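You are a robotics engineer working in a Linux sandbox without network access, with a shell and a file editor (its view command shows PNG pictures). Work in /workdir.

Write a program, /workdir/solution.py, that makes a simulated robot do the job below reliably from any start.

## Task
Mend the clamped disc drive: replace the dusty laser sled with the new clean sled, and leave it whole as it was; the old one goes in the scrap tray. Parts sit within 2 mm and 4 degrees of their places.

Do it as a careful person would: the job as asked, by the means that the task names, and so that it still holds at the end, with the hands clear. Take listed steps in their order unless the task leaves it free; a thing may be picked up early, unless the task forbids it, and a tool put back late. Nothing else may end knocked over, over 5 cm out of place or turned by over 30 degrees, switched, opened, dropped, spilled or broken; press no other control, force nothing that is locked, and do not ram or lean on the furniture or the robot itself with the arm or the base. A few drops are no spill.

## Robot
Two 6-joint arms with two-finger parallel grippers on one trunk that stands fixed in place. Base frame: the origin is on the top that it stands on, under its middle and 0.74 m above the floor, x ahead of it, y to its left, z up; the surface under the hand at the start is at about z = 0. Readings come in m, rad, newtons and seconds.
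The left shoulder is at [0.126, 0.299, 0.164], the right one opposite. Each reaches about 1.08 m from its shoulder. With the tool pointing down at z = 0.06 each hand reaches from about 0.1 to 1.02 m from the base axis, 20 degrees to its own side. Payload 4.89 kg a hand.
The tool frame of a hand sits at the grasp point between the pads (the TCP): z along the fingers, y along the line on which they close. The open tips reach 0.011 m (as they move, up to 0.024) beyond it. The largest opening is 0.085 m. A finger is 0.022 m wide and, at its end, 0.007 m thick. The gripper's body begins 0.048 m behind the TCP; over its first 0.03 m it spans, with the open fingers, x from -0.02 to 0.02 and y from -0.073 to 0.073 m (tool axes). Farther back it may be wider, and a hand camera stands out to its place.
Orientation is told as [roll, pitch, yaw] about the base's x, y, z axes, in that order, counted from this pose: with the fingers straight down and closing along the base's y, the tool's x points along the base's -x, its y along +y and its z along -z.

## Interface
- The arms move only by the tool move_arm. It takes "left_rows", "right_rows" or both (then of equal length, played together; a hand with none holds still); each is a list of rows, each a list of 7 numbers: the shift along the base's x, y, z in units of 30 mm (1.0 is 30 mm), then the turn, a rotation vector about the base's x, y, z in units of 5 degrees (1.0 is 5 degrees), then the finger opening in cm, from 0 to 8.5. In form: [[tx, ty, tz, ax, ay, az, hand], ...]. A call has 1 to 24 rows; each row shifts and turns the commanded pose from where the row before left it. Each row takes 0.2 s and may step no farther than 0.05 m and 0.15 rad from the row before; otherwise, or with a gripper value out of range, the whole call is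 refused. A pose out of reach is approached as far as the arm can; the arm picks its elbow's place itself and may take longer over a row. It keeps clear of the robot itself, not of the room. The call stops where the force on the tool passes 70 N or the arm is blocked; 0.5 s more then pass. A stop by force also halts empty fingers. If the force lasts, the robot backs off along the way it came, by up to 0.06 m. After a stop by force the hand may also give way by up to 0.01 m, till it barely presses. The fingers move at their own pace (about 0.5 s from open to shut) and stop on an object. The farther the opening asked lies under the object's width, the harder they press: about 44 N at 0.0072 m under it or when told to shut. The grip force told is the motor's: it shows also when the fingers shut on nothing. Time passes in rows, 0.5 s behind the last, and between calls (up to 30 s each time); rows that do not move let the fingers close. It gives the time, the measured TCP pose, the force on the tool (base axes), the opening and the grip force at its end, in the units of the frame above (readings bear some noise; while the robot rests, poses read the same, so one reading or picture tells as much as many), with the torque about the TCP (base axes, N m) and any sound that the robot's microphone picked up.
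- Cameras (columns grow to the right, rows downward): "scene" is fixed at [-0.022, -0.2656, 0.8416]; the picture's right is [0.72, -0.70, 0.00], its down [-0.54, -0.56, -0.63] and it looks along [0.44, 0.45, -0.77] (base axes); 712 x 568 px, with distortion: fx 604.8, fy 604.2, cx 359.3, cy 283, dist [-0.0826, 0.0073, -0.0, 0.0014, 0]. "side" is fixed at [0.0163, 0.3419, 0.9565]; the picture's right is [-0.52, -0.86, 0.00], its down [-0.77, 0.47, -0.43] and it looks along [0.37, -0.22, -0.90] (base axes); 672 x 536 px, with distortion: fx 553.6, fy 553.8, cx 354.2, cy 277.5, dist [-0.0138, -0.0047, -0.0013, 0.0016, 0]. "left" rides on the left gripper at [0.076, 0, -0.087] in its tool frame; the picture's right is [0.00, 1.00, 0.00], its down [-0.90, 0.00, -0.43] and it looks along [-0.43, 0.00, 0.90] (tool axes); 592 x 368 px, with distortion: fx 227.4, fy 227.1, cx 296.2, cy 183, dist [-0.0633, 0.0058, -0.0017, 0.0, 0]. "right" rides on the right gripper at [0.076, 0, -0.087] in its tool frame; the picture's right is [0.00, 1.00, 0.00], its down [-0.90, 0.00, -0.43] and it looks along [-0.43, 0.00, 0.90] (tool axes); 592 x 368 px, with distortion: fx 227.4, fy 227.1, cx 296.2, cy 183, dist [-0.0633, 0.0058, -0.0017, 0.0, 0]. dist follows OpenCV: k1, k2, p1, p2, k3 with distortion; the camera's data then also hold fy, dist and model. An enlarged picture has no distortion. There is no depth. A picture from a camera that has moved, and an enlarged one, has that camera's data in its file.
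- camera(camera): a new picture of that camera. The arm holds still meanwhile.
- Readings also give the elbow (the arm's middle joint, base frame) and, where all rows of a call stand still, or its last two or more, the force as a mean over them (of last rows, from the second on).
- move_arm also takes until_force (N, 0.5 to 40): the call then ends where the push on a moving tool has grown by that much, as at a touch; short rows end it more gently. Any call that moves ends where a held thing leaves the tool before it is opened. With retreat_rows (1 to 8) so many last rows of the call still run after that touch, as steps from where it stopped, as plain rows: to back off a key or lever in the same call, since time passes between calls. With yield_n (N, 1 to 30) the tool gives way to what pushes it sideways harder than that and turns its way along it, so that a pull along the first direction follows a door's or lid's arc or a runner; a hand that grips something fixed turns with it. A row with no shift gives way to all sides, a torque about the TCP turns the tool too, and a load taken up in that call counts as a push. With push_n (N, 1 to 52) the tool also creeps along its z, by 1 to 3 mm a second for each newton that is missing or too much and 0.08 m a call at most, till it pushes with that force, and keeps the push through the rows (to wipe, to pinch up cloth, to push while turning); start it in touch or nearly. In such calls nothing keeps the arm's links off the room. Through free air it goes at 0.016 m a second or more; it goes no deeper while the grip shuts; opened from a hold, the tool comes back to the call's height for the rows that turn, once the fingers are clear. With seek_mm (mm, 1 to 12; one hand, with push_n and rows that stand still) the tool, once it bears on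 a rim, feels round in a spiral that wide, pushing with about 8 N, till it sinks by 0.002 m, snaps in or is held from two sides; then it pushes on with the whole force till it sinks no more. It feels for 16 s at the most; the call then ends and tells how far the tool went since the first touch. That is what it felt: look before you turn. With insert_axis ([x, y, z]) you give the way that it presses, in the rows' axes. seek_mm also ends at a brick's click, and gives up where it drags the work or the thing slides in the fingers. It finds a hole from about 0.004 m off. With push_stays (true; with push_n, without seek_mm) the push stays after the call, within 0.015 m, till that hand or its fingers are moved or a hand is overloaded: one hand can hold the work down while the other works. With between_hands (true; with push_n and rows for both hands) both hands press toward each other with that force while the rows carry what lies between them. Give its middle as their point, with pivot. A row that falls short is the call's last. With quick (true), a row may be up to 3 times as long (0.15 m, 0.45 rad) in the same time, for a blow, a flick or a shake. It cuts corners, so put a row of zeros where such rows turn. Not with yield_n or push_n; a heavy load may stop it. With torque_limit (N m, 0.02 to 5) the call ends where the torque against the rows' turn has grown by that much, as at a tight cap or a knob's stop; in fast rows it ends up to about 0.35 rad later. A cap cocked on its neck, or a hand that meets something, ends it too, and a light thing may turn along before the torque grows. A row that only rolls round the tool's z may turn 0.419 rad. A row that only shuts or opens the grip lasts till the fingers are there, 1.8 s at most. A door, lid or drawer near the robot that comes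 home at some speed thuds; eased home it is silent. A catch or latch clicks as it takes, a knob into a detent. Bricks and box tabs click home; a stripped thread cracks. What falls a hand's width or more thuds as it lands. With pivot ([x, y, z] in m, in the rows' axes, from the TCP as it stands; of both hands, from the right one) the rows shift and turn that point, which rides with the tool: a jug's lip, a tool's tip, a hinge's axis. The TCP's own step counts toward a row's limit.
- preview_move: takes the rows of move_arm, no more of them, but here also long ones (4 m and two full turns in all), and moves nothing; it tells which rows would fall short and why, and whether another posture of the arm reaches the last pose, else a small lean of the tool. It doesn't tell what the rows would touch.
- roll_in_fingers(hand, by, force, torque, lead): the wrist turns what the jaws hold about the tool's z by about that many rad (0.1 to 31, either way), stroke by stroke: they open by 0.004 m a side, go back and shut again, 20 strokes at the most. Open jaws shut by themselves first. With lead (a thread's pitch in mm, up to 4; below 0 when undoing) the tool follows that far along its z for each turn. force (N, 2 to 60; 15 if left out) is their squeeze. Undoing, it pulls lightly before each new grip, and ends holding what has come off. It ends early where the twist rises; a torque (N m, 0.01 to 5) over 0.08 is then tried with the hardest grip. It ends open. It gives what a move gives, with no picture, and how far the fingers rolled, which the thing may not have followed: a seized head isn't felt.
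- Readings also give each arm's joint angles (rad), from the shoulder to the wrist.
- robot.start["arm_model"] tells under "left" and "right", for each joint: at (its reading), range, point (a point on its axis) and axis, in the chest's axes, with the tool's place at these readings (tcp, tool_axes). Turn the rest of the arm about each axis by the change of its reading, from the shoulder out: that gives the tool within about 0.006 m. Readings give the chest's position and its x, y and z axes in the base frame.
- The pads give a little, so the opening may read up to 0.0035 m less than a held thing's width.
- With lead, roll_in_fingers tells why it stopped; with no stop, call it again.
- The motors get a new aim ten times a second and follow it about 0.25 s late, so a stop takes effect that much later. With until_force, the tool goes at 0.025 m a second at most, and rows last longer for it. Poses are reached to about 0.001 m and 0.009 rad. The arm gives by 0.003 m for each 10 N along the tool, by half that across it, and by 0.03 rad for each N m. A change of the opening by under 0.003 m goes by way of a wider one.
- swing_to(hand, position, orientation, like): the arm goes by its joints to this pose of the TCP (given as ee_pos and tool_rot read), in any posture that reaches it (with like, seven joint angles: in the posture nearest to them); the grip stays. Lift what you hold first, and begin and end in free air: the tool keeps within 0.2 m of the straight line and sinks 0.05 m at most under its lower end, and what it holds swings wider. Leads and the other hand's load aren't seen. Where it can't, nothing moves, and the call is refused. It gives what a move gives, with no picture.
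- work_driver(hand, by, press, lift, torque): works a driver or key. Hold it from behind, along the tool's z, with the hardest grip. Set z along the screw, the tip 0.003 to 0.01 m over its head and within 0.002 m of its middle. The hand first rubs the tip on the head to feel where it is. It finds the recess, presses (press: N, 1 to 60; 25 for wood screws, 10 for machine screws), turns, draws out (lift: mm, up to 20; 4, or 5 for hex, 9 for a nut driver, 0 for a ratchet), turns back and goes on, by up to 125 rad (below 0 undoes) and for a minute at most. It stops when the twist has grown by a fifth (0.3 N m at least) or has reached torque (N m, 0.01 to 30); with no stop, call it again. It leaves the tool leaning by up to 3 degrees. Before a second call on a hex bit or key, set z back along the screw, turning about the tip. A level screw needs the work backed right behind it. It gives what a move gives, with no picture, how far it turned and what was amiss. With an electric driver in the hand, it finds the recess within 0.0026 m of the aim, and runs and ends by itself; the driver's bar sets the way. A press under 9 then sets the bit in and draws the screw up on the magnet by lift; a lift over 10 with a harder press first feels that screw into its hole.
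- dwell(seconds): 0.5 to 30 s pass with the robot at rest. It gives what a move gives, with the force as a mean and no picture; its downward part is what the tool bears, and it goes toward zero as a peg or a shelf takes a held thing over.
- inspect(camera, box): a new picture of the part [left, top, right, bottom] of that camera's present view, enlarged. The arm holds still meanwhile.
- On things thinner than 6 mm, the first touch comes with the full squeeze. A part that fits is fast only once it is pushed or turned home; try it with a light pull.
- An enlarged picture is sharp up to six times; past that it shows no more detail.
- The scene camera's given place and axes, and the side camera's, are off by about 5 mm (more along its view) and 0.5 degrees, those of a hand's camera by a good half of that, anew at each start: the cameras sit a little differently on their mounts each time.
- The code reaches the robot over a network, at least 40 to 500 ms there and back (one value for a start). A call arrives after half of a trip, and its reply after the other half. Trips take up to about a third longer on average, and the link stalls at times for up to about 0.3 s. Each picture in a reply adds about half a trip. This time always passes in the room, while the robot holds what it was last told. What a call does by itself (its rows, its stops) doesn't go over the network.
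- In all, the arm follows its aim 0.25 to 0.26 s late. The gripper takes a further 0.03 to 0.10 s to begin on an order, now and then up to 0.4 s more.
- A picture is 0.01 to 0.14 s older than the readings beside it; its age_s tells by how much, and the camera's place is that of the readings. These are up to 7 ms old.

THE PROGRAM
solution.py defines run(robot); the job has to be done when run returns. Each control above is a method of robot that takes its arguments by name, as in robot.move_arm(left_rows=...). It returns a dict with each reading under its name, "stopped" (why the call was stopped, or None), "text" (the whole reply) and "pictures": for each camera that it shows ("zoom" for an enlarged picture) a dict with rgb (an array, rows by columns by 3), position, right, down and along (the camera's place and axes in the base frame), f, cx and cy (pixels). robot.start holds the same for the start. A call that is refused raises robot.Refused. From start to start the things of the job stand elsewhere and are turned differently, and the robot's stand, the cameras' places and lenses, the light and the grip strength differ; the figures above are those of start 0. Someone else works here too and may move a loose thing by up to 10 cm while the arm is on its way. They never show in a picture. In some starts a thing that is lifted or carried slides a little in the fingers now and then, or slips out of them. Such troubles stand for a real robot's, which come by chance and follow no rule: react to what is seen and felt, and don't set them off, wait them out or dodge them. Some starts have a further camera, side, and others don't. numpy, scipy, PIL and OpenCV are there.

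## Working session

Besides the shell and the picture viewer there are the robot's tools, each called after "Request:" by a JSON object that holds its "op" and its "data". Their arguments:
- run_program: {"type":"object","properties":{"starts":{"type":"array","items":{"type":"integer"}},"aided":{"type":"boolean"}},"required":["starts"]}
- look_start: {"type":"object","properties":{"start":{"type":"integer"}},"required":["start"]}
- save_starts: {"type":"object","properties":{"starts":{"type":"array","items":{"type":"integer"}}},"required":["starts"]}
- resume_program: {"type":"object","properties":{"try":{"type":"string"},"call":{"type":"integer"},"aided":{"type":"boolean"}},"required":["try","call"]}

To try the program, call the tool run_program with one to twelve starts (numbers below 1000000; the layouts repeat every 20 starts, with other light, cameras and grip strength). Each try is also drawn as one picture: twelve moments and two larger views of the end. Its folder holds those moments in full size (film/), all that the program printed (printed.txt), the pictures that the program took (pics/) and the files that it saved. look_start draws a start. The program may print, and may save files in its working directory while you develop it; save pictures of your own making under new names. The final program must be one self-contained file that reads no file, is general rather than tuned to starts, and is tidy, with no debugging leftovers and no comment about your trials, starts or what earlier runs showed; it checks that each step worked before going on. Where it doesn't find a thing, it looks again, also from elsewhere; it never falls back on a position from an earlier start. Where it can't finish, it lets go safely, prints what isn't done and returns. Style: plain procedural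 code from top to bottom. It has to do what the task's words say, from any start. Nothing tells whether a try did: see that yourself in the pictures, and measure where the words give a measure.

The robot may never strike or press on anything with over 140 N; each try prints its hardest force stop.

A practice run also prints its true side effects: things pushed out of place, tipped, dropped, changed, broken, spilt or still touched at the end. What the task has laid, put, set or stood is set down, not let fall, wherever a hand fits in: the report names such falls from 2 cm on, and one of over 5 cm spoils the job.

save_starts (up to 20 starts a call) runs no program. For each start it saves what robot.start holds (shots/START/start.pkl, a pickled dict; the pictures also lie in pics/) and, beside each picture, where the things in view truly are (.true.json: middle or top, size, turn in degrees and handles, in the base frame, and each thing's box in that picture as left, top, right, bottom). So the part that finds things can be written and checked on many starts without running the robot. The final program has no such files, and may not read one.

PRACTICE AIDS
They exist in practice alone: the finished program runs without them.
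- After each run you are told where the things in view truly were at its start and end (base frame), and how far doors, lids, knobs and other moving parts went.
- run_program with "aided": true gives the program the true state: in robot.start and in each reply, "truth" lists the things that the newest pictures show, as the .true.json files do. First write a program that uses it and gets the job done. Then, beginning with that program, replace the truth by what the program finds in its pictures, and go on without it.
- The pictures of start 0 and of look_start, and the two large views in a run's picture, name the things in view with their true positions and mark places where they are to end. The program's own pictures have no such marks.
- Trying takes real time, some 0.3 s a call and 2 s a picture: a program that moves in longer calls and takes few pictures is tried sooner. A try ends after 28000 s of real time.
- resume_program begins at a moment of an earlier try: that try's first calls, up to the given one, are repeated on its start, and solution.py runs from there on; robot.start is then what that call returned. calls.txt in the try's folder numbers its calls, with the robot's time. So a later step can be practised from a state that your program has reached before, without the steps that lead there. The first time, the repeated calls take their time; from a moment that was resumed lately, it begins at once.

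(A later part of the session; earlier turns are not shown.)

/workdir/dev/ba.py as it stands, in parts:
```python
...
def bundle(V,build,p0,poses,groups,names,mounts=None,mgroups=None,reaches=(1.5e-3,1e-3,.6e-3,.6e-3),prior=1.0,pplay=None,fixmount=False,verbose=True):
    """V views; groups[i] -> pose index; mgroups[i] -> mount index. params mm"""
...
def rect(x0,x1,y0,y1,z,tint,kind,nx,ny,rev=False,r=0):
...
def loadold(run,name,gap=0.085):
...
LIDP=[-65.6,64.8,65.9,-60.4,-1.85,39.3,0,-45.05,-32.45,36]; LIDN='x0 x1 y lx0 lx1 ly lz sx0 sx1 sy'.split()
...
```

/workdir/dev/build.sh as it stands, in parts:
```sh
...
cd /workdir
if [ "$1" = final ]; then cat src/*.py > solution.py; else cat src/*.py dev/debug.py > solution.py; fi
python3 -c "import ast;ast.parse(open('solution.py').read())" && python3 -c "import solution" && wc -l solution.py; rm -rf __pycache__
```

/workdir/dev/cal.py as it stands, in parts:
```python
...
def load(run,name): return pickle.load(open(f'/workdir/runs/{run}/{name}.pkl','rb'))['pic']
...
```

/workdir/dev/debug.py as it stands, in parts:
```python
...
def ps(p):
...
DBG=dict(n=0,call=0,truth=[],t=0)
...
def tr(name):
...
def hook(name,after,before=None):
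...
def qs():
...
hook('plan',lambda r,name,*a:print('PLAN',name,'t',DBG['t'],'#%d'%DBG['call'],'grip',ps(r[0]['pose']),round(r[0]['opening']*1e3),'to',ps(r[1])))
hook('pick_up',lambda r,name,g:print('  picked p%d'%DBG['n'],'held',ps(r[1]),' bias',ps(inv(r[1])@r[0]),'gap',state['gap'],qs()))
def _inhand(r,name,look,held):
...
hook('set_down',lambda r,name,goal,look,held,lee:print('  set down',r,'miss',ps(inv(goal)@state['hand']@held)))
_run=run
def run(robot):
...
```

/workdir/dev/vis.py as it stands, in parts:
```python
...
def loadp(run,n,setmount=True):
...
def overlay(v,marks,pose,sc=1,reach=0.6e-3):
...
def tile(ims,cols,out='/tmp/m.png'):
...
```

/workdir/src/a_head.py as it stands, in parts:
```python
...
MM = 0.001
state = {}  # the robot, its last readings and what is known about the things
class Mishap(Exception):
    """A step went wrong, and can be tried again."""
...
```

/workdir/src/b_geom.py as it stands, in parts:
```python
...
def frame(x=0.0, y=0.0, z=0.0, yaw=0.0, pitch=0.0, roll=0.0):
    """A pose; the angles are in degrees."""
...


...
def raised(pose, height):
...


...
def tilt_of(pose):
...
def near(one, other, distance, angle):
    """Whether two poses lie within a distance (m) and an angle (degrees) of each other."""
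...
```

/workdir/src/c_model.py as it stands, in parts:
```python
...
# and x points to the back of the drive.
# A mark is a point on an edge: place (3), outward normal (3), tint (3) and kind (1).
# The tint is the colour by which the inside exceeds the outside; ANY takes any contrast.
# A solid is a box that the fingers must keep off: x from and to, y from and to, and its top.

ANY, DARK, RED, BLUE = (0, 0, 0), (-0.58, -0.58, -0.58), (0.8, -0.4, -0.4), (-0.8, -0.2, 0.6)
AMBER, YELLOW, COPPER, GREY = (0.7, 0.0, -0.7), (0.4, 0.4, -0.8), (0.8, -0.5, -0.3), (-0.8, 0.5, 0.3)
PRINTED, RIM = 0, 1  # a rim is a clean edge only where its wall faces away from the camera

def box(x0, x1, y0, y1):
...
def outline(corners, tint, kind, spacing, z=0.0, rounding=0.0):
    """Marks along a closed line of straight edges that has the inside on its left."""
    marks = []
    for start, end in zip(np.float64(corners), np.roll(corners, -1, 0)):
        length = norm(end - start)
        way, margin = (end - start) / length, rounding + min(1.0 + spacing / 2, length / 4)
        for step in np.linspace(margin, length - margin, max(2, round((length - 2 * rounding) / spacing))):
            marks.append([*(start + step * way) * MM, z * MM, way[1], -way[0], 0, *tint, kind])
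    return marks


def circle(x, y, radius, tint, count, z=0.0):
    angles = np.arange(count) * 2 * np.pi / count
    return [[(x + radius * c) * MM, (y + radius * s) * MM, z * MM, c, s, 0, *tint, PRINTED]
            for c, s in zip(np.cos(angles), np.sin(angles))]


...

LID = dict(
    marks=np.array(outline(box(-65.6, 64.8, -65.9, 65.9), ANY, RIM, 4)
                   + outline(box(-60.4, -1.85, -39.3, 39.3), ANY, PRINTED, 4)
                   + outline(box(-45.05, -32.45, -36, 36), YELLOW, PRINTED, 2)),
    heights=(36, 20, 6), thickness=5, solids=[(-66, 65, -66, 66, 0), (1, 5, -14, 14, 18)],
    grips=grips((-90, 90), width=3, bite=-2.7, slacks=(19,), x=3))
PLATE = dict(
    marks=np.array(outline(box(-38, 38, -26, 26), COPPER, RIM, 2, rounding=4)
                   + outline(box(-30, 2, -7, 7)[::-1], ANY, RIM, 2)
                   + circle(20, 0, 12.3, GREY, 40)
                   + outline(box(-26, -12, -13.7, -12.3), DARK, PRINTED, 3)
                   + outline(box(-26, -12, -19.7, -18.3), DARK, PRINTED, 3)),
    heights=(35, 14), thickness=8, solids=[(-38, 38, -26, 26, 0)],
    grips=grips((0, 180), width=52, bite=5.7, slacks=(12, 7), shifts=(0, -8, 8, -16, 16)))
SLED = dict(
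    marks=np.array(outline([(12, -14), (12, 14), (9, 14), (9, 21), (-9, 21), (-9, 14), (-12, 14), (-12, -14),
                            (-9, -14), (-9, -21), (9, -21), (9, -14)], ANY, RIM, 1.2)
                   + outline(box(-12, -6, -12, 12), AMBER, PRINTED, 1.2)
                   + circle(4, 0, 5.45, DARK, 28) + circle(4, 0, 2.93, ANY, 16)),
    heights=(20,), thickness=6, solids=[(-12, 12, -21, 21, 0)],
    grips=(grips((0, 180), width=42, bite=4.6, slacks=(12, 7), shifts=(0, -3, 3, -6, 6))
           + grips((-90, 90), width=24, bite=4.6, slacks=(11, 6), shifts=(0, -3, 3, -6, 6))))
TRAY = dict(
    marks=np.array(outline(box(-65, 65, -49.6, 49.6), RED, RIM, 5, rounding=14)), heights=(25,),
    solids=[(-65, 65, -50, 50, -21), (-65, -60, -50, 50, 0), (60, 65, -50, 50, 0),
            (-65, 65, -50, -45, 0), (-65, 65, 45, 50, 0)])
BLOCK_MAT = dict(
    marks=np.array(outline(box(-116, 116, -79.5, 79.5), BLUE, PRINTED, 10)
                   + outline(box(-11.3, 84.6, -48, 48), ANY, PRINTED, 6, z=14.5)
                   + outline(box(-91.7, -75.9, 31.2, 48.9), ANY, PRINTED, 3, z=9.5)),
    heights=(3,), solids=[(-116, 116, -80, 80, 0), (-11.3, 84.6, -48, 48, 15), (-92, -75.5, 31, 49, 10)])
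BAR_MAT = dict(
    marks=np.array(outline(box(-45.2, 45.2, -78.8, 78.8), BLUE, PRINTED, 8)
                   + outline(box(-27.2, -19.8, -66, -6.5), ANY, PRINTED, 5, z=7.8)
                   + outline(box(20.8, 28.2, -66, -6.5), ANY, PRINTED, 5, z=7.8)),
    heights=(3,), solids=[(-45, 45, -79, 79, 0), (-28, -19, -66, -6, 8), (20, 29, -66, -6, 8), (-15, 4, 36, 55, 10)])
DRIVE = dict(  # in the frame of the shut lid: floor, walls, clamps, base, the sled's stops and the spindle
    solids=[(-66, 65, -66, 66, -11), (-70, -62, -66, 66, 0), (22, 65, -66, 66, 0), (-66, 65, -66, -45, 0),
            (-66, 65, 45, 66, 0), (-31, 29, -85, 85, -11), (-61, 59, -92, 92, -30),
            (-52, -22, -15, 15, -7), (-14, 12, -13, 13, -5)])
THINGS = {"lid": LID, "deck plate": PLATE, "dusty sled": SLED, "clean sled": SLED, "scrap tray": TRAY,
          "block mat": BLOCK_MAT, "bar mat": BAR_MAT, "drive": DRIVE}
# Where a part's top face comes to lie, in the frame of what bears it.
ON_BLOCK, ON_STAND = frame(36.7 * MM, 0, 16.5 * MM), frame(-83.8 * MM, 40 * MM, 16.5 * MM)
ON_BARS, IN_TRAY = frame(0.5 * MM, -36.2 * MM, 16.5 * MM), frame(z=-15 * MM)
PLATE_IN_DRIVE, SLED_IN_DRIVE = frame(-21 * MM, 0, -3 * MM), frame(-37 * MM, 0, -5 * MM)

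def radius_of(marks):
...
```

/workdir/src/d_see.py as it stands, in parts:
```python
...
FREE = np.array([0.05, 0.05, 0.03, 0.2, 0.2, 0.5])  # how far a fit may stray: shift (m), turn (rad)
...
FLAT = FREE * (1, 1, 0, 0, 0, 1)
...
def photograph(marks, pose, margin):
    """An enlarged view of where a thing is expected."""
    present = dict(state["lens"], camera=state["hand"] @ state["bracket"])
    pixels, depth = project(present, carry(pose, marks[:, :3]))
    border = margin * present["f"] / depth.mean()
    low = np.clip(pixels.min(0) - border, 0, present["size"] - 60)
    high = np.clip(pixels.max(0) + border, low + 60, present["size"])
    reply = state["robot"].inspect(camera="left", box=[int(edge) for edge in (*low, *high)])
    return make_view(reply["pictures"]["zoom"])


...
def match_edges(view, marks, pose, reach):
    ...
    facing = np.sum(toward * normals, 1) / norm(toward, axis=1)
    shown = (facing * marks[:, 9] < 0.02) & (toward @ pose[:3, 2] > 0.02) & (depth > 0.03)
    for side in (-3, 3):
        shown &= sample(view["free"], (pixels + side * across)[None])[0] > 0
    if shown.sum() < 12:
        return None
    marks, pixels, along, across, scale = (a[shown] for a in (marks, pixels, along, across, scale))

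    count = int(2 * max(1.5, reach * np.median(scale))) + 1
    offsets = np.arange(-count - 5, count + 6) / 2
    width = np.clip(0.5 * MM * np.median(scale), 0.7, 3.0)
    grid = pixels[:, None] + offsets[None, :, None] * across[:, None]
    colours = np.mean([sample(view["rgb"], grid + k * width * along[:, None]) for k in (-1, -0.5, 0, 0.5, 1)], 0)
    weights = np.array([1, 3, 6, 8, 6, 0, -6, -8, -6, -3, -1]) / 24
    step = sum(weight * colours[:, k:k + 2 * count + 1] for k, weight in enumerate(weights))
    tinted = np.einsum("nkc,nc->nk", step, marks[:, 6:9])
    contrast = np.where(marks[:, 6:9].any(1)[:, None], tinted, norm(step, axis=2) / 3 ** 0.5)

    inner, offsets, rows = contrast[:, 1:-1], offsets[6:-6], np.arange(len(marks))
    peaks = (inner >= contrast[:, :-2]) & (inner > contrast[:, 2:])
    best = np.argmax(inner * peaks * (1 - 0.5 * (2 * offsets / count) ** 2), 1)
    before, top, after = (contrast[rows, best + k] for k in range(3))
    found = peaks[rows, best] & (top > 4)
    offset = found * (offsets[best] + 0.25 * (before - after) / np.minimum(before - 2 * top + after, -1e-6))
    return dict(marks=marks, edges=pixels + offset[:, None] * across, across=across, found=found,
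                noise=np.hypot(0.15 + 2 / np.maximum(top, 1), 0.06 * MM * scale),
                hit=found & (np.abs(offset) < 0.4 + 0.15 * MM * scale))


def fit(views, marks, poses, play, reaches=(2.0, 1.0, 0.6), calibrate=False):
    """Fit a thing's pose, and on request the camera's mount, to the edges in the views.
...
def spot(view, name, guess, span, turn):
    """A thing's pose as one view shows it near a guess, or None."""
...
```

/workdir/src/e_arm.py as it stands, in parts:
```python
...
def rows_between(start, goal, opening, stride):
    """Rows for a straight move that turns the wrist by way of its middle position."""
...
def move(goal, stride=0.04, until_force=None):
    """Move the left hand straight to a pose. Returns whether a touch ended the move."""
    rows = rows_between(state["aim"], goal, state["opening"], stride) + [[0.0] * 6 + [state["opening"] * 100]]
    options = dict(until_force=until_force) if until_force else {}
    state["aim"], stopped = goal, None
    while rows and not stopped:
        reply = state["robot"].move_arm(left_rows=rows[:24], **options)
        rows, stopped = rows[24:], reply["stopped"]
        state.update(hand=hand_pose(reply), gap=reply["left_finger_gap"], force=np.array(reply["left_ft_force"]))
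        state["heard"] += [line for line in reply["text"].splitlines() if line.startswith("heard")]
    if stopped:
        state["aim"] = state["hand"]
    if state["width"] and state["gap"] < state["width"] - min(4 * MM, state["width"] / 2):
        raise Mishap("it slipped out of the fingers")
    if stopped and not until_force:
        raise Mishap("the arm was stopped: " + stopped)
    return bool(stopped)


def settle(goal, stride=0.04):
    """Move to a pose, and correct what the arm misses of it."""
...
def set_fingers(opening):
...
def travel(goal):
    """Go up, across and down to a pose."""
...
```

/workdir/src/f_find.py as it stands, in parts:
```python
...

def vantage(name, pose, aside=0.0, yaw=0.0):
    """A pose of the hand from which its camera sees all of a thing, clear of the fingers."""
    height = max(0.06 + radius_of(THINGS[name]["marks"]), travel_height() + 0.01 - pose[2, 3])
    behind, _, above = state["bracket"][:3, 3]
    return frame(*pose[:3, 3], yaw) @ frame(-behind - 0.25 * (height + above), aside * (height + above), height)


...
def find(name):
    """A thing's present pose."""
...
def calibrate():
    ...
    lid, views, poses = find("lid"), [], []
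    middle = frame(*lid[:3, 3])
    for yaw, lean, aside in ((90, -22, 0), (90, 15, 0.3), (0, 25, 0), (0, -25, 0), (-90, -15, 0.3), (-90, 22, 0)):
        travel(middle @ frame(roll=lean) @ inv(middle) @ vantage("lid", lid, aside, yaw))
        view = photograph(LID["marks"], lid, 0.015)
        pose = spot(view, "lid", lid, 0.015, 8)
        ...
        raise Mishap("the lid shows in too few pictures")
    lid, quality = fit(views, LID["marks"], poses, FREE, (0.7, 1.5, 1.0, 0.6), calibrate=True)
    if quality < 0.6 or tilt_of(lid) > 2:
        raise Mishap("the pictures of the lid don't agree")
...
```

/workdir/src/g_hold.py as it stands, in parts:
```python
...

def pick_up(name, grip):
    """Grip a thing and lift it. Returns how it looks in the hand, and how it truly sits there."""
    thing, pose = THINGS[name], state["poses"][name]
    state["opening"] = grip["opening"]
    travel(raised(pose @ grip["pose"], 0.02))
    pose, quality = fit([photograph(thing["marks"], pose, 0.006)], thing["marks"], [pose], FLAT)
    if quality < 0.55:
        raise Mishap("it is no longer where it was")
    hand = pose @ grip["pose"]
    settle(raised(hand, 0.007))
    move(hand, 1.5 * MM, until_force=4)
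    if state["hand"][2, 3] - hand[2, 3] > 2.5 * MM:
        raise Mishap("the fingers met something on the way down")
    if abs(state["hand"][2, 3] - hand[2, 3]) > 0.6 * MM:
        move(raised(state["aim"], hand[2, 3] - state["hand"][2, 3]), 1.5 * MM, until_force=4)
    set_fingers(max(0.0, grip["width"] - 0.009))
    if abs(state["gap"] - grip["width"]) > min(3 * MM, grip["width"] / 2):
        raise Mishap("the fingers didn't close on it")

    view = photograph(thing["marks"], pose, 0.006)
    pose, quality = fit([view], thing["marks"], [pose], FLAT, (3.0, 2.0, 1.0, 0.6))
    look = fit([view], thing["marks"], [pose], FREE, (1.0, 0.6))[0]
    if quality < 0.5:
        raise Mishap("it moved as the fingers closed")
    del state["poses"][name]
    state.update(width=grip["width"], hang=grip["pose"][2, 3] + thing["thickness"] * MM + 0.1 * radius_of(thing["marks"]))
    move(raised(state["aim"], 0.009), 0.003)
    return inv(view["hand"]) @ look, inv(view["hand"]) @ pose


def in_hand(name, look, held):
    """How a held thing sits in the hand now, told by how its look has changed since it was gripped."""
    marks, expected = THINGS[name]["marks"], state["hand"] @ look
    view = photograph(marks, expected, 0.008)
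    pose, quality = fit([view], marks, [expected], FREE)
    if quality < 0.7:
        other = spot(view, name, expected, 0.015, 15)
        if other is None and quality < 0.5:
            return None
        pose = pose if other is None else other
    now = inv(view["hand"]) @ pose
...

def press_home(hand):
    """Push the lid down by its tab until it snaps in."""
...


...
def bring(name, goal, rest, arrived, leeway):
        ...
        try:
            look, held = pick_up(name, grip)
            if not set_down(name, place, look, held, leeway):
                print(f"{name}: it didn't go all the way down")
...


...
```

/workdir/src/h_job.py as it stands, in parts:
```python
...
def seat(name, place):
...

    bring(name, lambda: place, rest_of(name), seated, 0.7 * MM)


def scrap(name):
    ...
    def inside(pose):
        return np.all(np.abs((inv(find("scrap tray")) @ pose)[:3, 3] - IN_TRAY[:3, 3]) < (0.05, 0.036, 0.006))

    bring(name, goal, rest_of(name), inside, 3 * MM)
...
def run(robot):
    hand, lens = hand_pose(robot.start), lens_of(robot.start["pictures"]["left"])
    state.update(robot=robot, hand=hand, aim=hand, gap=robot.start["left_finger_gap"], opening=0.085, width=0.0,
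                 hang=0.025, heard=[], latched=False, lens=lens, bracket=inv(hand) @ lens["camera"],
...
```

```bash
cd /workdir && cat $(ls -d runs/* | tail -1)/printed.txt
```

```text
travel [[-0.3, 0.0, -0.2], [-0.1, 0.2, -0.1], [-0.1, 0.2, -0.1], [-0.1, 0.2, -0.1]]
down20 [[0.1, 0.2, 0.4], [0.0, 0.3, 0.4], [0.1, 0.3, 0.4], [0.0, 0.3, 0.4]]
down6  [[-0.2, 0.4, 0.3], [-0.2, 0.4, 0.3], [-0.1, 0.4, 0.3], [-0.2, 0.4, 0.3]]
   step [ 0.1 -0.1  0.3] moved [0. 0. 0.] err [-0.3, 0.5, -0.0]
   step [ 0.1 -0.3  0.2] moved [-0.1 -1.5  0. ] err [-0.4, -0.8, -0.2]
   step [ 0.7  0.5 -0.4] moved [ 1.3  1.  -0.2] err [0.2, -0.2, -0.0]
guard6 [[0.8, -0.1, 0.4], [0.8, -0.1, 0.4], [0.8, -0.1, 0.4], [0.8, -0.1, 0.4]]
travel [[0.0, -0.6, -0.4], [0.1, -0.4, -0.2], [0.1, -0.4, -0.2], [0.1, -0.4, -0.2]]
down20 [[-0.8, -0.4, -0.2], [-0.8, -0.4, 0.0], [-0.8, -0.4, 0.0], [-0.8, -0.4, 0.0]]
down6  [[-0.7, -0.6, -0.4], [-0.6, -0.6, -0.3], [-0.7, -0.7, -0.3], [-0.6, -0.6, -0.3]]
   step [-0.6 -0.3  0. ] moved [0. 0. 0.] err [0.0, -0.3, -0.3]
   step [-1.2 -0.1 -0.6] moved [-1.   0.1 -0.2] err [0.2, -0.1, 0.1]
   step [-0.4 -0.3 -0.2] moved [-0.5 -0.3 -0.8] err [0.1, -0.1, -0.5]
guard6 [[-0.0, -0.3, -0.3], [-0.0, -0.3, -0.3], [-0.1, -0.3, -0.3], [-0.0, -0.3, -0.3]]
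travel [[-0.1, -0.7, -1.2], [-0.1, -0.8, -1.3], [-0.1, -0.8, -1.3], [-0.1, -0.8, -1.3]]
down20 [[0.1, -0.8, -0.5], [0.0, -0.6, -1.4], [0.0, -0.7, -1.3], [0.0, -0.7, -1.3]]
down6  [[-0.4, -0.6, -0.6], [-0.4, -0.6, -0.5], [-0.4, -0.6, -0.5], [-0.4, -0.6, -0.5]]
   step [ 0.2  0.5 -0.1] moved [0. 0. 0.] err [-0.6, -1.1, -0.4]
   step [ 0.7 -0.3  0.2] moved [ 1.3 -0.3 -0.1] err [0.0, -1.1, -0.7]
   step [ 0.5  0.  -0.4] moved [1.  0.  0.1] err [0.6, -1.1, -0.2]
guard6 [[0.3, -1.2, -0.8], [0.4, -1.2, -0.7], [0.4, -1.2, -0.7], [0.4, -1.2, -0.7]]
travel [[0.6, -1.3, -0.6], [0.8, -1.2, -0.4], [0.8, -1.2, -0.5], [0.8, -1.2, -0.5]]
down20 [[-0.1, -1.3, -0.2], [-0.1, -1.3, -0.1], [-0.1, -1.2, -0.1], [-0.1, -1.2, -0.1]]
down6  [[0.2, -1.1, -0.1], [0.2, -1.1, 0.0], [0.2, -1.1, 0.0], [0.2, -1.2, 0.0]]
   step [-0.5 -0.2  0.1] moved [0.  0.1 0. ] err [0.7, -0.9, -0.1]
   step [-0.5 -0.1 -0.1] moved [-0.1 -1.2 -1. ] err [1.1, -2.0, -1.0]
   step [0.3 0.1 0.2] moved [ 0.   0.1 -0.1] err [0.8, -2.0, -1.3]
guard6 [[0.6, -1.7, -1.1], [0.6, -1.7, -1.1], [0.6, -1.7, -1.1], [0.6, -1.7, -1.1]]
travel [[0.7, -1.1, -1.4], [0.7, -1.2, -1.5], [0.7, -1.2, -1.5], [0.7, -1.2, -1.5]]
down20 [[0.8, -1.2, -0.5], [0.7, -1.1, -0.5], [0.7, -1.1, -0.5], [0.7, -1.1, -0.5]]
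down6  [[0.7, -1.3, -1.3], [0.8, -1.3, -1.1], [0.8, -1.3, -1.2], [0.8, -1.3, -1.2]]
   step [-0.3 -0.1  0.4] moved [-0.3 -0.8  0. ] err [0.8, -2.0, -1.6]
   step [ 0.7 -0.6  0.8] moved [ 1.  -0.3  1.1] err [1.1, -1.7, -1.2]
   step [0.7 0.4 0.1] moved [ 0.2  1.  -0.1] err [0.6, -1.1, -1.5]
guard6 [[0.0, -1.6, -1.4], [0.0, -1.6, -1.4], [0.0, -1.6, -1.4], [0.0, -1.7, -1.4]]
travel [[1.4, -1.6, -1.4], [1.4, -1.6, -1.2], [1.4, -1.6, -1.3], [1.4, -1.6, -1.3]]
down20 [[2.0, -1.9, -1.4], [2.0, -1.9, -1.3], [2.0, -1.9, -1.3], [2.0, -1.9, -1.3]]
down6  [[2.1, -2.0, -1.4], [2.1, -2.1, -1.4], [2.1, -2.1, -1.4], [2.1, -2.1, -1.4]]
   step [-0.2  0.7  1. ] moved [0.2 1.  1. ] err [2.5, -1.8, -1.4]
   step [0.9 0.7 0.2] moved [ 0.2  1.3 -0.1] err [1.8, -1.2, -1.7]
   step [-0.6 -0.   0.3] moved [ 0.  -0.1  0. ] err [2.4, -1.3, -2.0]
guard6 [[2.3, -1.5, -1.7], [2.3, -1.5, -1.6], [2.3, -1.5, -1.7], [2.3, -1.4, -1.7]]
```

```bash
cd /workdir/dev && cat > ba2.py <<'EOF'
from ba import *
def ring(x,y,r,z,tint,n): return circle(x,y,r,tint,n,z)
def plate(p):
    hx,hy,wx0,wx1,wy,rx,rr,rz,vx0,vx1,vy,vz=p
    return rect(-hx,hx,-hy,hy,0,COPPER,RIM,34,22,r=4)+rect(wx0,wx1,-wy,wy,0,ANY,RIM,16,7,rev=True)+ring(rx,0,rr,rz,GREY,40)+sum([rect(vx0,vx1,y-vy,y+vy,vz,DARK,0,5,2) for y in (-13,-19)],[])
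PP=[38,26,-30,2,7,20,12.3,0.3,-26,-12,.7,0.1]; PN='hx hy wx0 wx1 wy rx rr rz vx0 vx1 vy vz'.split()
def sled(p):
    bx,by,ex,ey,s0,s1,sy,sz,rx,rr,rz,lr,lz=p
    c=[(bx,-by),(bx,by),(ex,by),(ex,ey),(-ex,ey),(-ex,by),(-bx,by),(-bx,-by),(-ex,-by),(-ex,-ey),(ex,-ey),(ex,-by)]; out=[]
    for a,b,n in zip(c,c[1:]+c[:1],(22,2,6,15,6,2)*2):
        a=np.array(a);b=np.array(b);L=norm(b-a);w=(b-a)/L;m=min(1.6,L/3)
        out+=[[*(a+t*w)*MM,0,w[1],-w[0],0,*ANY,RIM] for t in np.linspace(m,L-m,n)]
    return out+rect(s0,s1,-sy,sy,sz,AMBER,0,5,20)+ring(rx,0,rr,rz,DARK,28)+ring(rx,0,lr,lz,ANY,16)
SP=[12,14,9,21,-12,-6,12,.3,4,5.45,.3,2.93,.4]; SN='bx by ex ey s0 s1 sy sz rx rr rz lr lz'.split()
if __name__=='__main__':
    A=[loadp(10,n) for n in (3,4,5,6,7,8,9,10,39,40,41,89,90)]
    B=[loadold('004_start0','v%d'%k) for k in range(11)]
    p,_,(m,)=bundle(A+B,lid,LIDP,[frame(0.356,0.1725,0.036)],[0]*24,LIDN,[np.load('m0.npy')],prior=[1,1e-3]+[1]*8,pplay=[np.array([1,1,1,0,0,1])])
    np.save('m1.npy',m); L=np.array([1,1,1,0,0,1])
    V=[loadold('006_start0',n) for n in ('z0','z1','z2','z3','z4','v0','v1','v2','v3','v4')]+[loadp(10,n) for n in (46,47,48,49,50,53,54,77,78,79,82,83)]
    bundle(V,plate,PP,[frame(.335,.1725,.033),frame(.4643,.336,.0185),frame(.335,.1729,.033)],[0]*15+[1]*5+[2]*2,PN,[m],fixmount=True,pplay=[L]*3)
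    V=[loadold('007_start0',n) for n in ('z0','z1','z2','z3','z4')]+[loadp(10,n) for n in (55,56,57,58,63,66,67)]
    bundle(V,sled,SP,[frame(.319,.1725,.031),frame(.3198,.347,.0095,-1)],[0]*10+[1]*2,SN,[m],fixmount=True,pplay=[L]*2)
    V=[loadp(10,n) for n in (30,31,32,33,34,37,38,70,71,72,75,76)]
    p,P,_=bundle(V,sled,SP,[frame(.347,-.1564,.009,-25),frame(.2987,-.1385,.0185,1),frame(.3186,.1725,.0305,1)],[0]*5+[1]*5+[2]*2,SN,[m],fixmount=True,pplay=[L]*3)
    state['mount']=m
    tile([overlay(V[k],np.array(sled(p)),P[g]) for k,g in ((0,0),(1,0),(4,0),(6,1),(9,1),(11,2))]+[overlay(loadp(10,n),None,None) for n in (73,74,81)],3)
EOF
python3 ba2.py
```

```text
x0=-64.98(0.03) x1=64.80(0.00) y=65.63(0.01) lx0=-59.65(0.03) lx1=-1.60(0.03) ly=39.01(0.01) lz=0.49(0.03) sx0=-44.45(0.03) sx1=-31.86(0.02) sy=35.81(0.01) hit 0.95 cost 0.322
 pose 355.59 172.68 34.97 | 0.00 0.00 -0.01
 mount 0.60 1.00 2.78 | 0.07 0.16 0.02
hx=37.89(0.02) hy=25.84(0.02) wx0=-29.89(0.02) wx1=2.01(0.05) wy=7.15(0.02) rx=19.99(0.02) rr=12.35(0.01) rz=0.14(0.04) vx0=-25.76(0.02) vx1=-11.85(0.03) vy=0.71(0.01) vz=-0.14(0.04) hit 0.87 cost 0.449
 pose 334.99 172.74 32.25 | 0.00 0.00 -0.18
 pose 464.64 336.34 17.95 | 0.00 0.00 -0.13
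 pose 335.22 173.26 32.06 | 0.00 0.00 -0.23
bx=12.03(0.01) by=13.94(0.02) ex=9.09(0.02) ey=21.02(0.01) s0=-12.05(0.02) s1=-5.86(0.02) sy=12.04(0.01) sz=0.46(0.04) rx=4.07(0.02) rr=5.45(0.01) rz=0.54(0.04) lr=2.94(0.01) lz=0.82(0.04) hit 0.87 cost 0.483
 pose 319.13 172.77 29.73 | 0.00 0.00 -0.03
 pose 320.25 347.46 7.93 | 0.00 0.00 -0.95
bx=11.76(0.47) by=13.44(0.02) ex=8.83(0.47) ey=20.52(0.01) s0=-11.95(0.47) s1=-5.87(0.47) sy=11.98(0.01) sz=0.01(0.05) rx=4.23(0.47) rr=5.42(0.01) rz=-0.27(0.05) lr=2.96(0.01) lz=-0.05(0.05) hit 0.90 cost 0.479
 pose 347.35 -155.81 8.32 | 0.00 0.00 -24.82
 pose 298.79 -137.91 18.32 | 0.00 0.00 1.19
 pose 318.81 173.05 29.94 | 0.00 0.00 0.81
```

View /tmp/m.png

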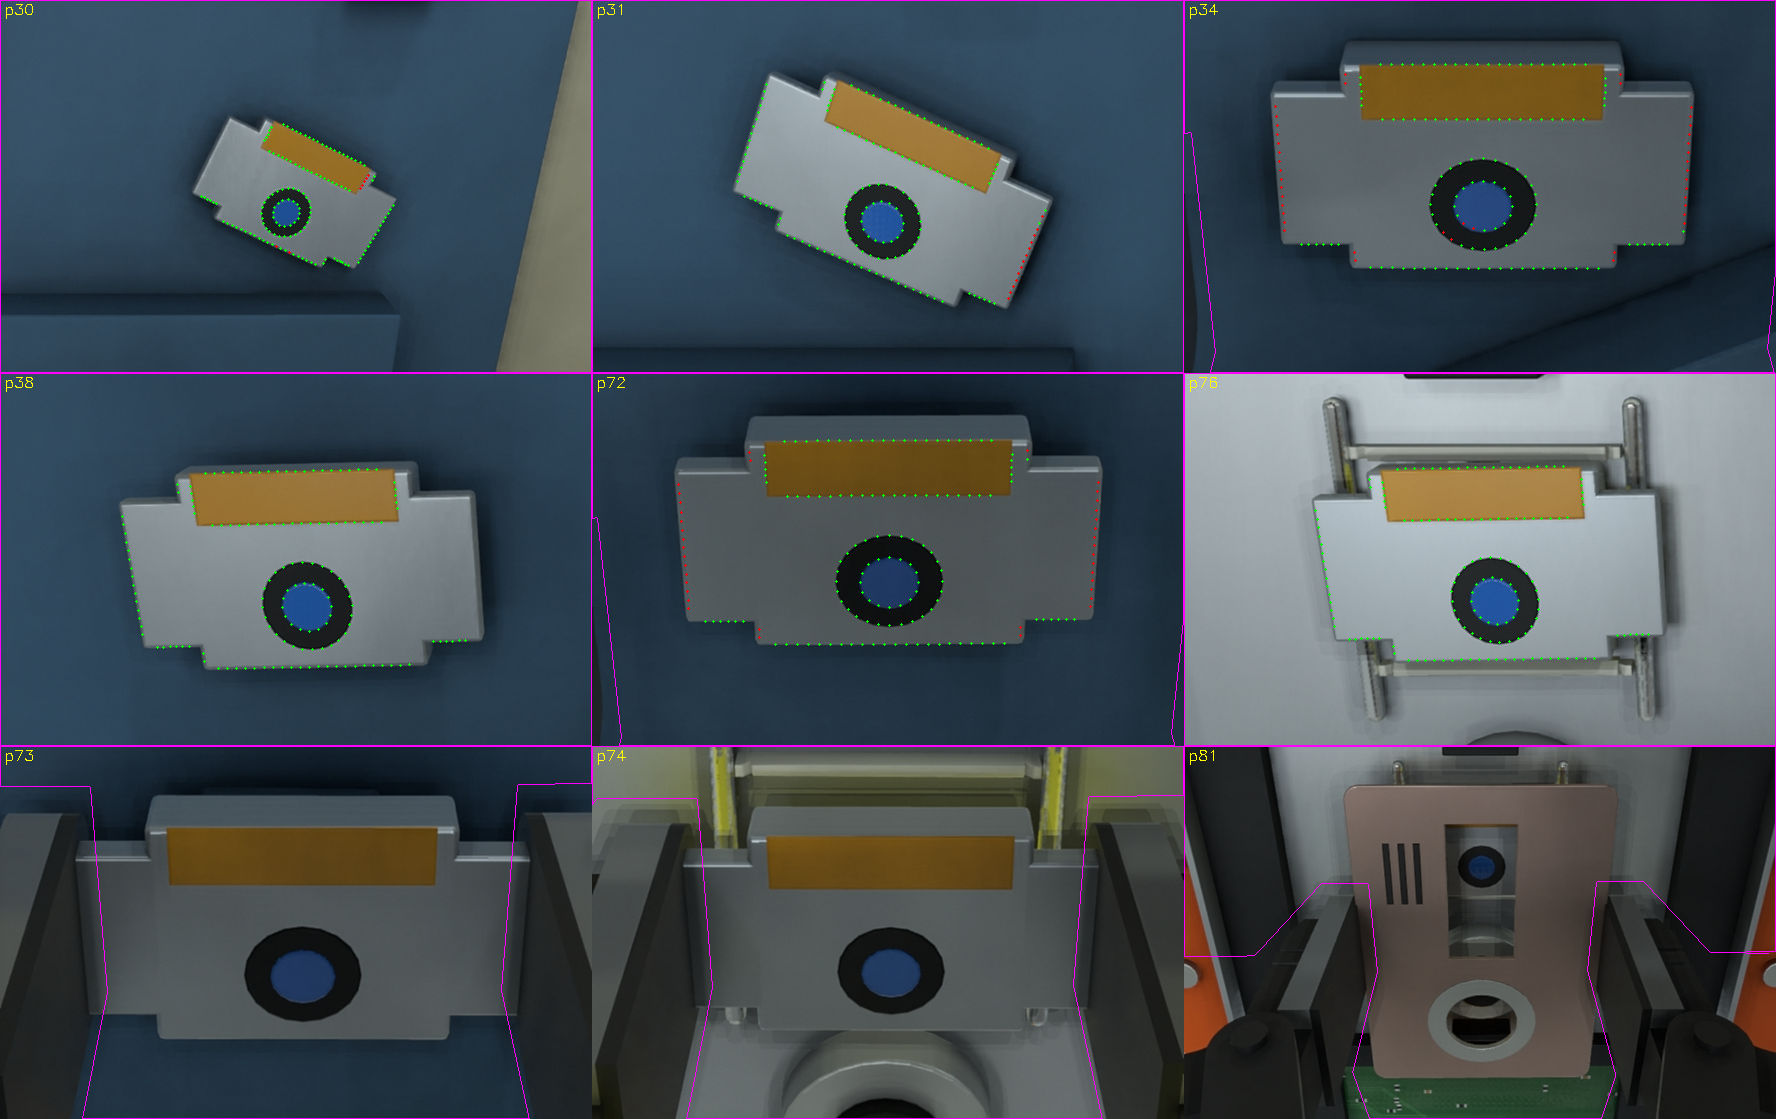

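```bash
cd /workdir && python3 - <<'EOF'
import re
def sub(f,a,b,n=1):
    s=open(f).read(); assert a in s,(f,a); open(f,'w').write(s.replace(a,b) if n==0 else s.replace(a,b,n))
f='src/c_model.py'
sub(f,'''# A mark is a point on an edge: place (3), outward normal (3), tint (3) and kind (1).
# The tint is the colour by which the inside exceeds the outside; ANY takes any contrast.
''','''# A mark is a point on an edge: place (3), outward normal (3), tint (3) and kind (2).
# The tint is the colour by which the inside exceeds the outside; ANY takes any contrast.
# The kind tells whether the edge only shows where its wall faces away, and how vague it is.
''')
sub(f,'PRINTED, RIM = 0, 1  # a rim is a clean edge only where its wall faces away from the camera','PRINTED, RIM, ROUGH = (0, 0.06 * MM), (1, 0.22 * MM), (0, 0.4 * MM)')
sub(f,'*tint, kind])','*tint, *kind])'); sub(f,'*tint, PRINTED]','*tint, *PRINTED]')
s=open(f).read(); a=s.index('LID = dict('); b=s.index('DRIVE = dict(')
s=s[:a]+'''LID = dict(
    marks=np.array(outline(box(-64.9, 64.9, -65.6, 65.6), ANY, RIM, 4)
                   + outline(box(-59.55, -1.5, -39, 39), ANY, PRINTED, 4, z=0.45)
                   + outline(box(-44.35, -31.75, -35.8, 35.8), YELLOW, PRINTED, 2, z=0.45)),
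    heights=(35, 17, 5), thickness=5, solids=[(-65, 65, -66, 66, 0), (2, 5, -14, 14, 19)],
    grips=grips((-90, 90), width=3, bite=-3.3, slacks=(19,), x=3.5))
PLATE = dict(
    marks=np.array(outline(box(-37.9, 37.9, -25.9, 25.9), COPPER, RIM, 2, rounding=4)
                   + outline(box(-29.9, 2, -7.1, 7.1)[::-1], ANY, RIM, 2)
                   + circle(20, 0, 12.35, GREY, 40, z=0.2)
                   + outline(box(-25.8, -11.9, -13.7, -12.3), DARK, PRINTED, 3)
                   + outline(box(-25.8, -11.9, -19.7, -18.3), DARK, PRINTED, 3)),
    heights=(34, 14), thickness=7, solids=[(-38, 38, -26, 26, 0)],
    grips=grips((0, 180), width=52, bite=5.3, slacks=(12, 7), shifts=(0, -8, 8, -16, 16)))
SLED = dict(
    marks=np.array(outline([(12, -13.8), (12, 13.8), (9, 13.8), (9, 20.9), (-9, 20.9), (-9, 13.8), (-12, 13.8),
                            (-12, -13.8), (-9, -13.8), (-9, -20.9), (9, -20.9), (9, -13.8)], ANY, RIM, 1.2)
                   + outline(box(-12, -5.9, -12, 12), AMBER, PRINTED, 1.2, z=0.35)
                   + circle(4.1, 0, 5.45, DARK, 28, z=0.35) + circle(4.1, 0, 2.95, ANY, 16, z=0.55)),
    heights=(20,), thickness=5, solids=[(-12, 12, -21, 21, 0)],
    grips=(grips((0, 180), width=42, bite=4, slacks=(12, 7), shifts=(0, -3, 3, -6, 6))
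           + grips((-90, 90), width=24, bite=3.8, slacks=(11, 6), shifts=(0, -3, 3, -6, 6))))
TRAY = dict(
    marks=np.array(outline(box(-64.8, 64.8, -49.6, 49.6), RED, ROUGH, 5, z=-0.8, rounding=14)), heights=(25,),
    solids=[(-65, 65, -50, 50, -21), (-65, -60, -50, 50, 0), (60, 65, -50, 50, 0),
            (-65, 65, -50, -45, 0), (-65, 65, 45, 50, 0)])
BLOCK_MAT = dict(
    marks=np.array(outline(box(-116, 116, -79.5, 79.5), BLUE, ROUGH, 10, z=-0.8)
                   + outline(box(-11.3, 84.6, -48, 48), ANY, ROUGH, 6, z=13.7)
                   + outline(box(-91.7, -75.9, 31.2, 48.9), ANY, ROUGH, 3, z=8.7)),
    heights=(3,), solids=[(-116, 116, -80, 80, 0), (-11.3, 84.6, -48, 48, 14), (-92, -75.5, 31, 49, 10)])
BAR_MAT = dict(
    marks=np.array(outline(box(-45.2, 45.2, -78.8, 78.8), BLUE, ROUGH, 8, z=-0.8)
                   + outline(box(-27.2, -19.8, -66, -6.5), ANY, ROUGH, 5, z=7)
                   + outline(box(20.8, 28.2, -66, -6.5), ANY, ROUGH, 5, z=7)),
    heights=(3,), solids=[(-45, 45, -79, 79, 0), (-28, -19, -66, -6, 8), (20, 29, -66, -6, 8), (-15, 4, 36, 55, 10)])
'''+s[b:]
open(f,'w').write(s)
sub(f,'''    solids=[(-66, 65, -66, 66, -11), (-70, -62, -66, 66, 0), (22, 65, -66, 66, 0), (-66, 65, -66, -45, 0),
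            (-66, 65, 45, 66, 0), (-31, 29, -85, 85, -11), (-61, 59, -92, 92, -30),
            (-52, -22, -15, 15, -7), (-14, 12, -13, 13, -5)])''','''    solids=[(-65, 65, -66, 66, -10), (-69, -61, -66, 66, 1), (22, 65, -66, 66, 0), (-65, 65, -66, -45, 0),
            (-65, 65, 45, 66, 0), (-30, 30, -85, 85, -8), (-60, 60, -92, 92, -29),
            (-52, -21, -15, 15, -6), (-13, 12, -13, 13, -5)])''')
sub(f,'frame(36.7 * MM, 0, 16.5 * MM), frame(-83.8 * MM, 40 * MM, 16.5 * MM)','frame(36.7 * MM, 0, 14.5 * MM), frame(-83.8 * MM, 40 * MM, 15 * MM)')
sub(f,'frame(0.5 * MM, -36.2 * MM, 16.5 * MM), frame(z=-15 * MM)','frame(0.5 * MM, -36.2 * MM, 15 * MM), frame(z=-16.5 * MM)')
sub(f,'frame(-21 * MM, 0, -3 * MM), frame(-37 * MM, 0, -5 * MM)','frame(-20.5 * MM, 0, -3 * MM), frame(-36.5 * MM, 0, -5 * MM)')
f='src/d_see.py'
sub(f,'count = int(2 * max(1.5, reach * np.median(scale))) + 1','count = int(2 * max(1.5, max(reach, 3 * marks[:, 10].max()) * np.median(scale))) + 1')
sub(f,'0.06 * MM * scale),','marks[:, 10] * scale),'); sub(f,'0.4 + 0.15 * MM * scale))','0.4 + 2.5 * marks[:, 10] * scale))')
f='src/e_arm.py'
sub(f,'rows = rows_between(state["aim"], goal','rows = rows_between(state["hand"], goal')
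sub(f,'    state["aim"], stopped = goal, None\n','    stopped = None\n')
sub(f,'    if stopped:\n        state["aim"] = state["hand"]\n','')
sub(f,'state["aim"]','state["hand"]',0)
f='src/f_find.py'
sub(f,'''def vantage(name, pose, aside=0.0, yaw=0.0):''','''def vantage(name, pose, aside=0.0, yaw=0.0, height=None):''')
sub(f,'height = max(0.06 + radius_of(THINGS[name]["marks"]), travel','height = max(height or 0.06 + radius_of(THINGS[name]["marks"]), travel')
sub(f,'''    for yaw, lean, aside in ((90, -22, 0), (90, 15, 0.3), (0, 25, 0), (0, -25, 0), (-90, -15, 0.3), (-90, 22, 0)):
        travel(middle @ frame(roll=lean) @ inv(middle) @ vantage("lid", lid, aside, yaw))''','''    for yaw, lean, aside, height in ((90, -20, 0, 0.15), (90, 0, -0.3, 0.07), (0, 0, 0, 0.07), (0, 25, 0, 0.15),
                                     (0, -25, 0, 0.1), (-90, 0, 0.3, 0.07), (-90, 20, 0, 0.15)):
        travel(middle @ frame(roll=lean) @ inv(middle) @ vantage("lid", lid, aside, yaw, height))''')
sub(f,'''    lid, quality = fit(views, LID["marks"], poses, FREE, (0.7, 1.5, 1.0, 0.6), calibrate=True)
    if quality < 0.6 or tilt_of(lid) > 2:''','''    lid, quality = fit(views, LID["marks"], poses, FREE, (0.7, 1.5, 1.0, 0.6), calibrate=True)
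    if quality < 0.6 or tilt_of(lid) > 2:''')
f='src/g_hold.py'
sub(f,'state["aim"]','state["hand"]',0); sub('src/h_job.py','state["aim"]','state["hand"]',0); sub('src/h_job.py',' aim=hand,','')
s=open(f).read(); a=s.index('def pick_up'); b=s.index('def press_home')
s=s[:a]+'''def pick_up(name, grip):
    """Grip a thing and lift it."""
    thing, pose = THINGS[name], state["poses"][name]
    state["opening"] = grip["opening"]
    travel(raised(pose @ grip["pose"], 0.02))
    pose, quality = fit([photograph(thing["marks"], pose, 0.006)], thing["marks"], [pose], FLAT)
    if quality < 0.6:
        raise Mishap("it is no longer where it was")
    hand = pose @ grip["pose"]
    settle(raised(hand, 0.007))
    touched = move(hand, 1.5 * MM, until_force=4)
    if state["hand"][2, 3] - hand[2, 3] > 2 * MM:
        raise Mishap("the fingers met something on the way down")
    if not touched:
        settle(hand)
    set_fingers(max(0.0, grip["width"] - 0.009))
    if abs(state["gap"] - grip["width"]) > min(3 * MM, grip["width"] / 2):
        raise Mishap("the fingers didn't close on it")
    del state["poses"][name]
    state["width"] = grip["width"]
    state["hang"] = grip["pose"][2, 3] + thing["thickness"] * MM + 0.1 * radius_of(thing["marks"])
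    move(raised(state["hand"], 0.009), 0.003)


def in_hand(name, held):
    """How a held thing sits in the hand now; if the picture doesn't tell, as it sat before."""
    marks, expected = THINGS[name]["marks"], state["hand"] @ held
    view = photograph(marks, expected, 0.008)
    pose, quality = fit([view], marks, [expected], FREE, (3.0, 2.0, 1.0, 0.6))
    if quality < 0.75:
        pose = spot(view, name, expected, 0.015, 15)
    return held if pose is None else inv(view["hand"]) @ pose


def set_down(name, goal, held, leeway):
    """Lower a held thing to a pose, until it bears. Returns whether it came down to within `leeway` of it."""
    travel(raised(goal @ inv(held), 0.012))
    for _ in range(3):
        held = in_hand(name, held)
        hand = goal @ inv(held)
        settle(raised(hand, 0.005), 0.005)
        move(raised(state["hand"], -0.013), 1.5 * MM, until_force=5)
        if name == "lid" and near(goal, state["poses"]["drive"], MM, 1):
            press_home(hand)
        if state["hand"][2, 3] - hand[2, 3] < leeway:
            return True
        move(raised(state["hand"], 0.01), 0.005)
    move(raised(state["hand"], -0.014), 1.5 * MM, until_force=4)
    return False


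'''+s[b:]
open(f,'w').write(s)
sub(f,'''            look, held = pick_up(name, grip)
            if not set_down(name, place, look, held, leeway):''','''            pick_up(name, grip)
            if not set_down(name, place, inv(grip["pose"]), leeway):''')
sub('src/h_job.py','seated, 0.7 * MM)','seated, 1.2 * MM)')
sub('src/h_job.py','''        return np.all(np.abs((inv(find("scrap tray")) @ pose)[:3, 3] - IN_TRAY[:3, 3]) < (0.05, 0.036, 0.006))
''','''        return np.all(np.abs((inv(state["poses"]["scrap tray"]) @ pose)[:3, 3] - IN_TRAY[:3, 3]) < (0.05, 0.036, 0.006))
''')
f='dev/debug.py'
s=open(f).read(); a=s.index("hook('pick_up'"); b=s.index('_run=run')
s=s[:a]+'''hook('pick_up',lambda r,name,g:print('  picked p%d'%DBG['n'],'gap',state['gap'],qs()))
def _inhand(r,name,held):
    DBG['held']=r
    print('  in hand p%d'%DBG['n'],'LOST' if r is held else 'change '+ps(inv(held)@r),qs(),tr(name))
hook('in_hand',_inhand)
hook('set_down',lambda r,name,goal,held,lee:print('  set down',r,'miss',ps(inv(goal)@state['hand']@DBG['held'])))
'''+s[b:]
s=s.replace("[:95])","[:95].replace('the force on the tool changed by as much as was asked; the comman','TOUCH'))").replace("(out['stopped'] or '')[:95].replace(","(out['stopped'] or '')[:95].replace(")
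s+='''
class _Tee:
    pass
'''*0
open(f,'w').write(s)
EOF
dev/build.sh
```

```text
845 solution.py
```

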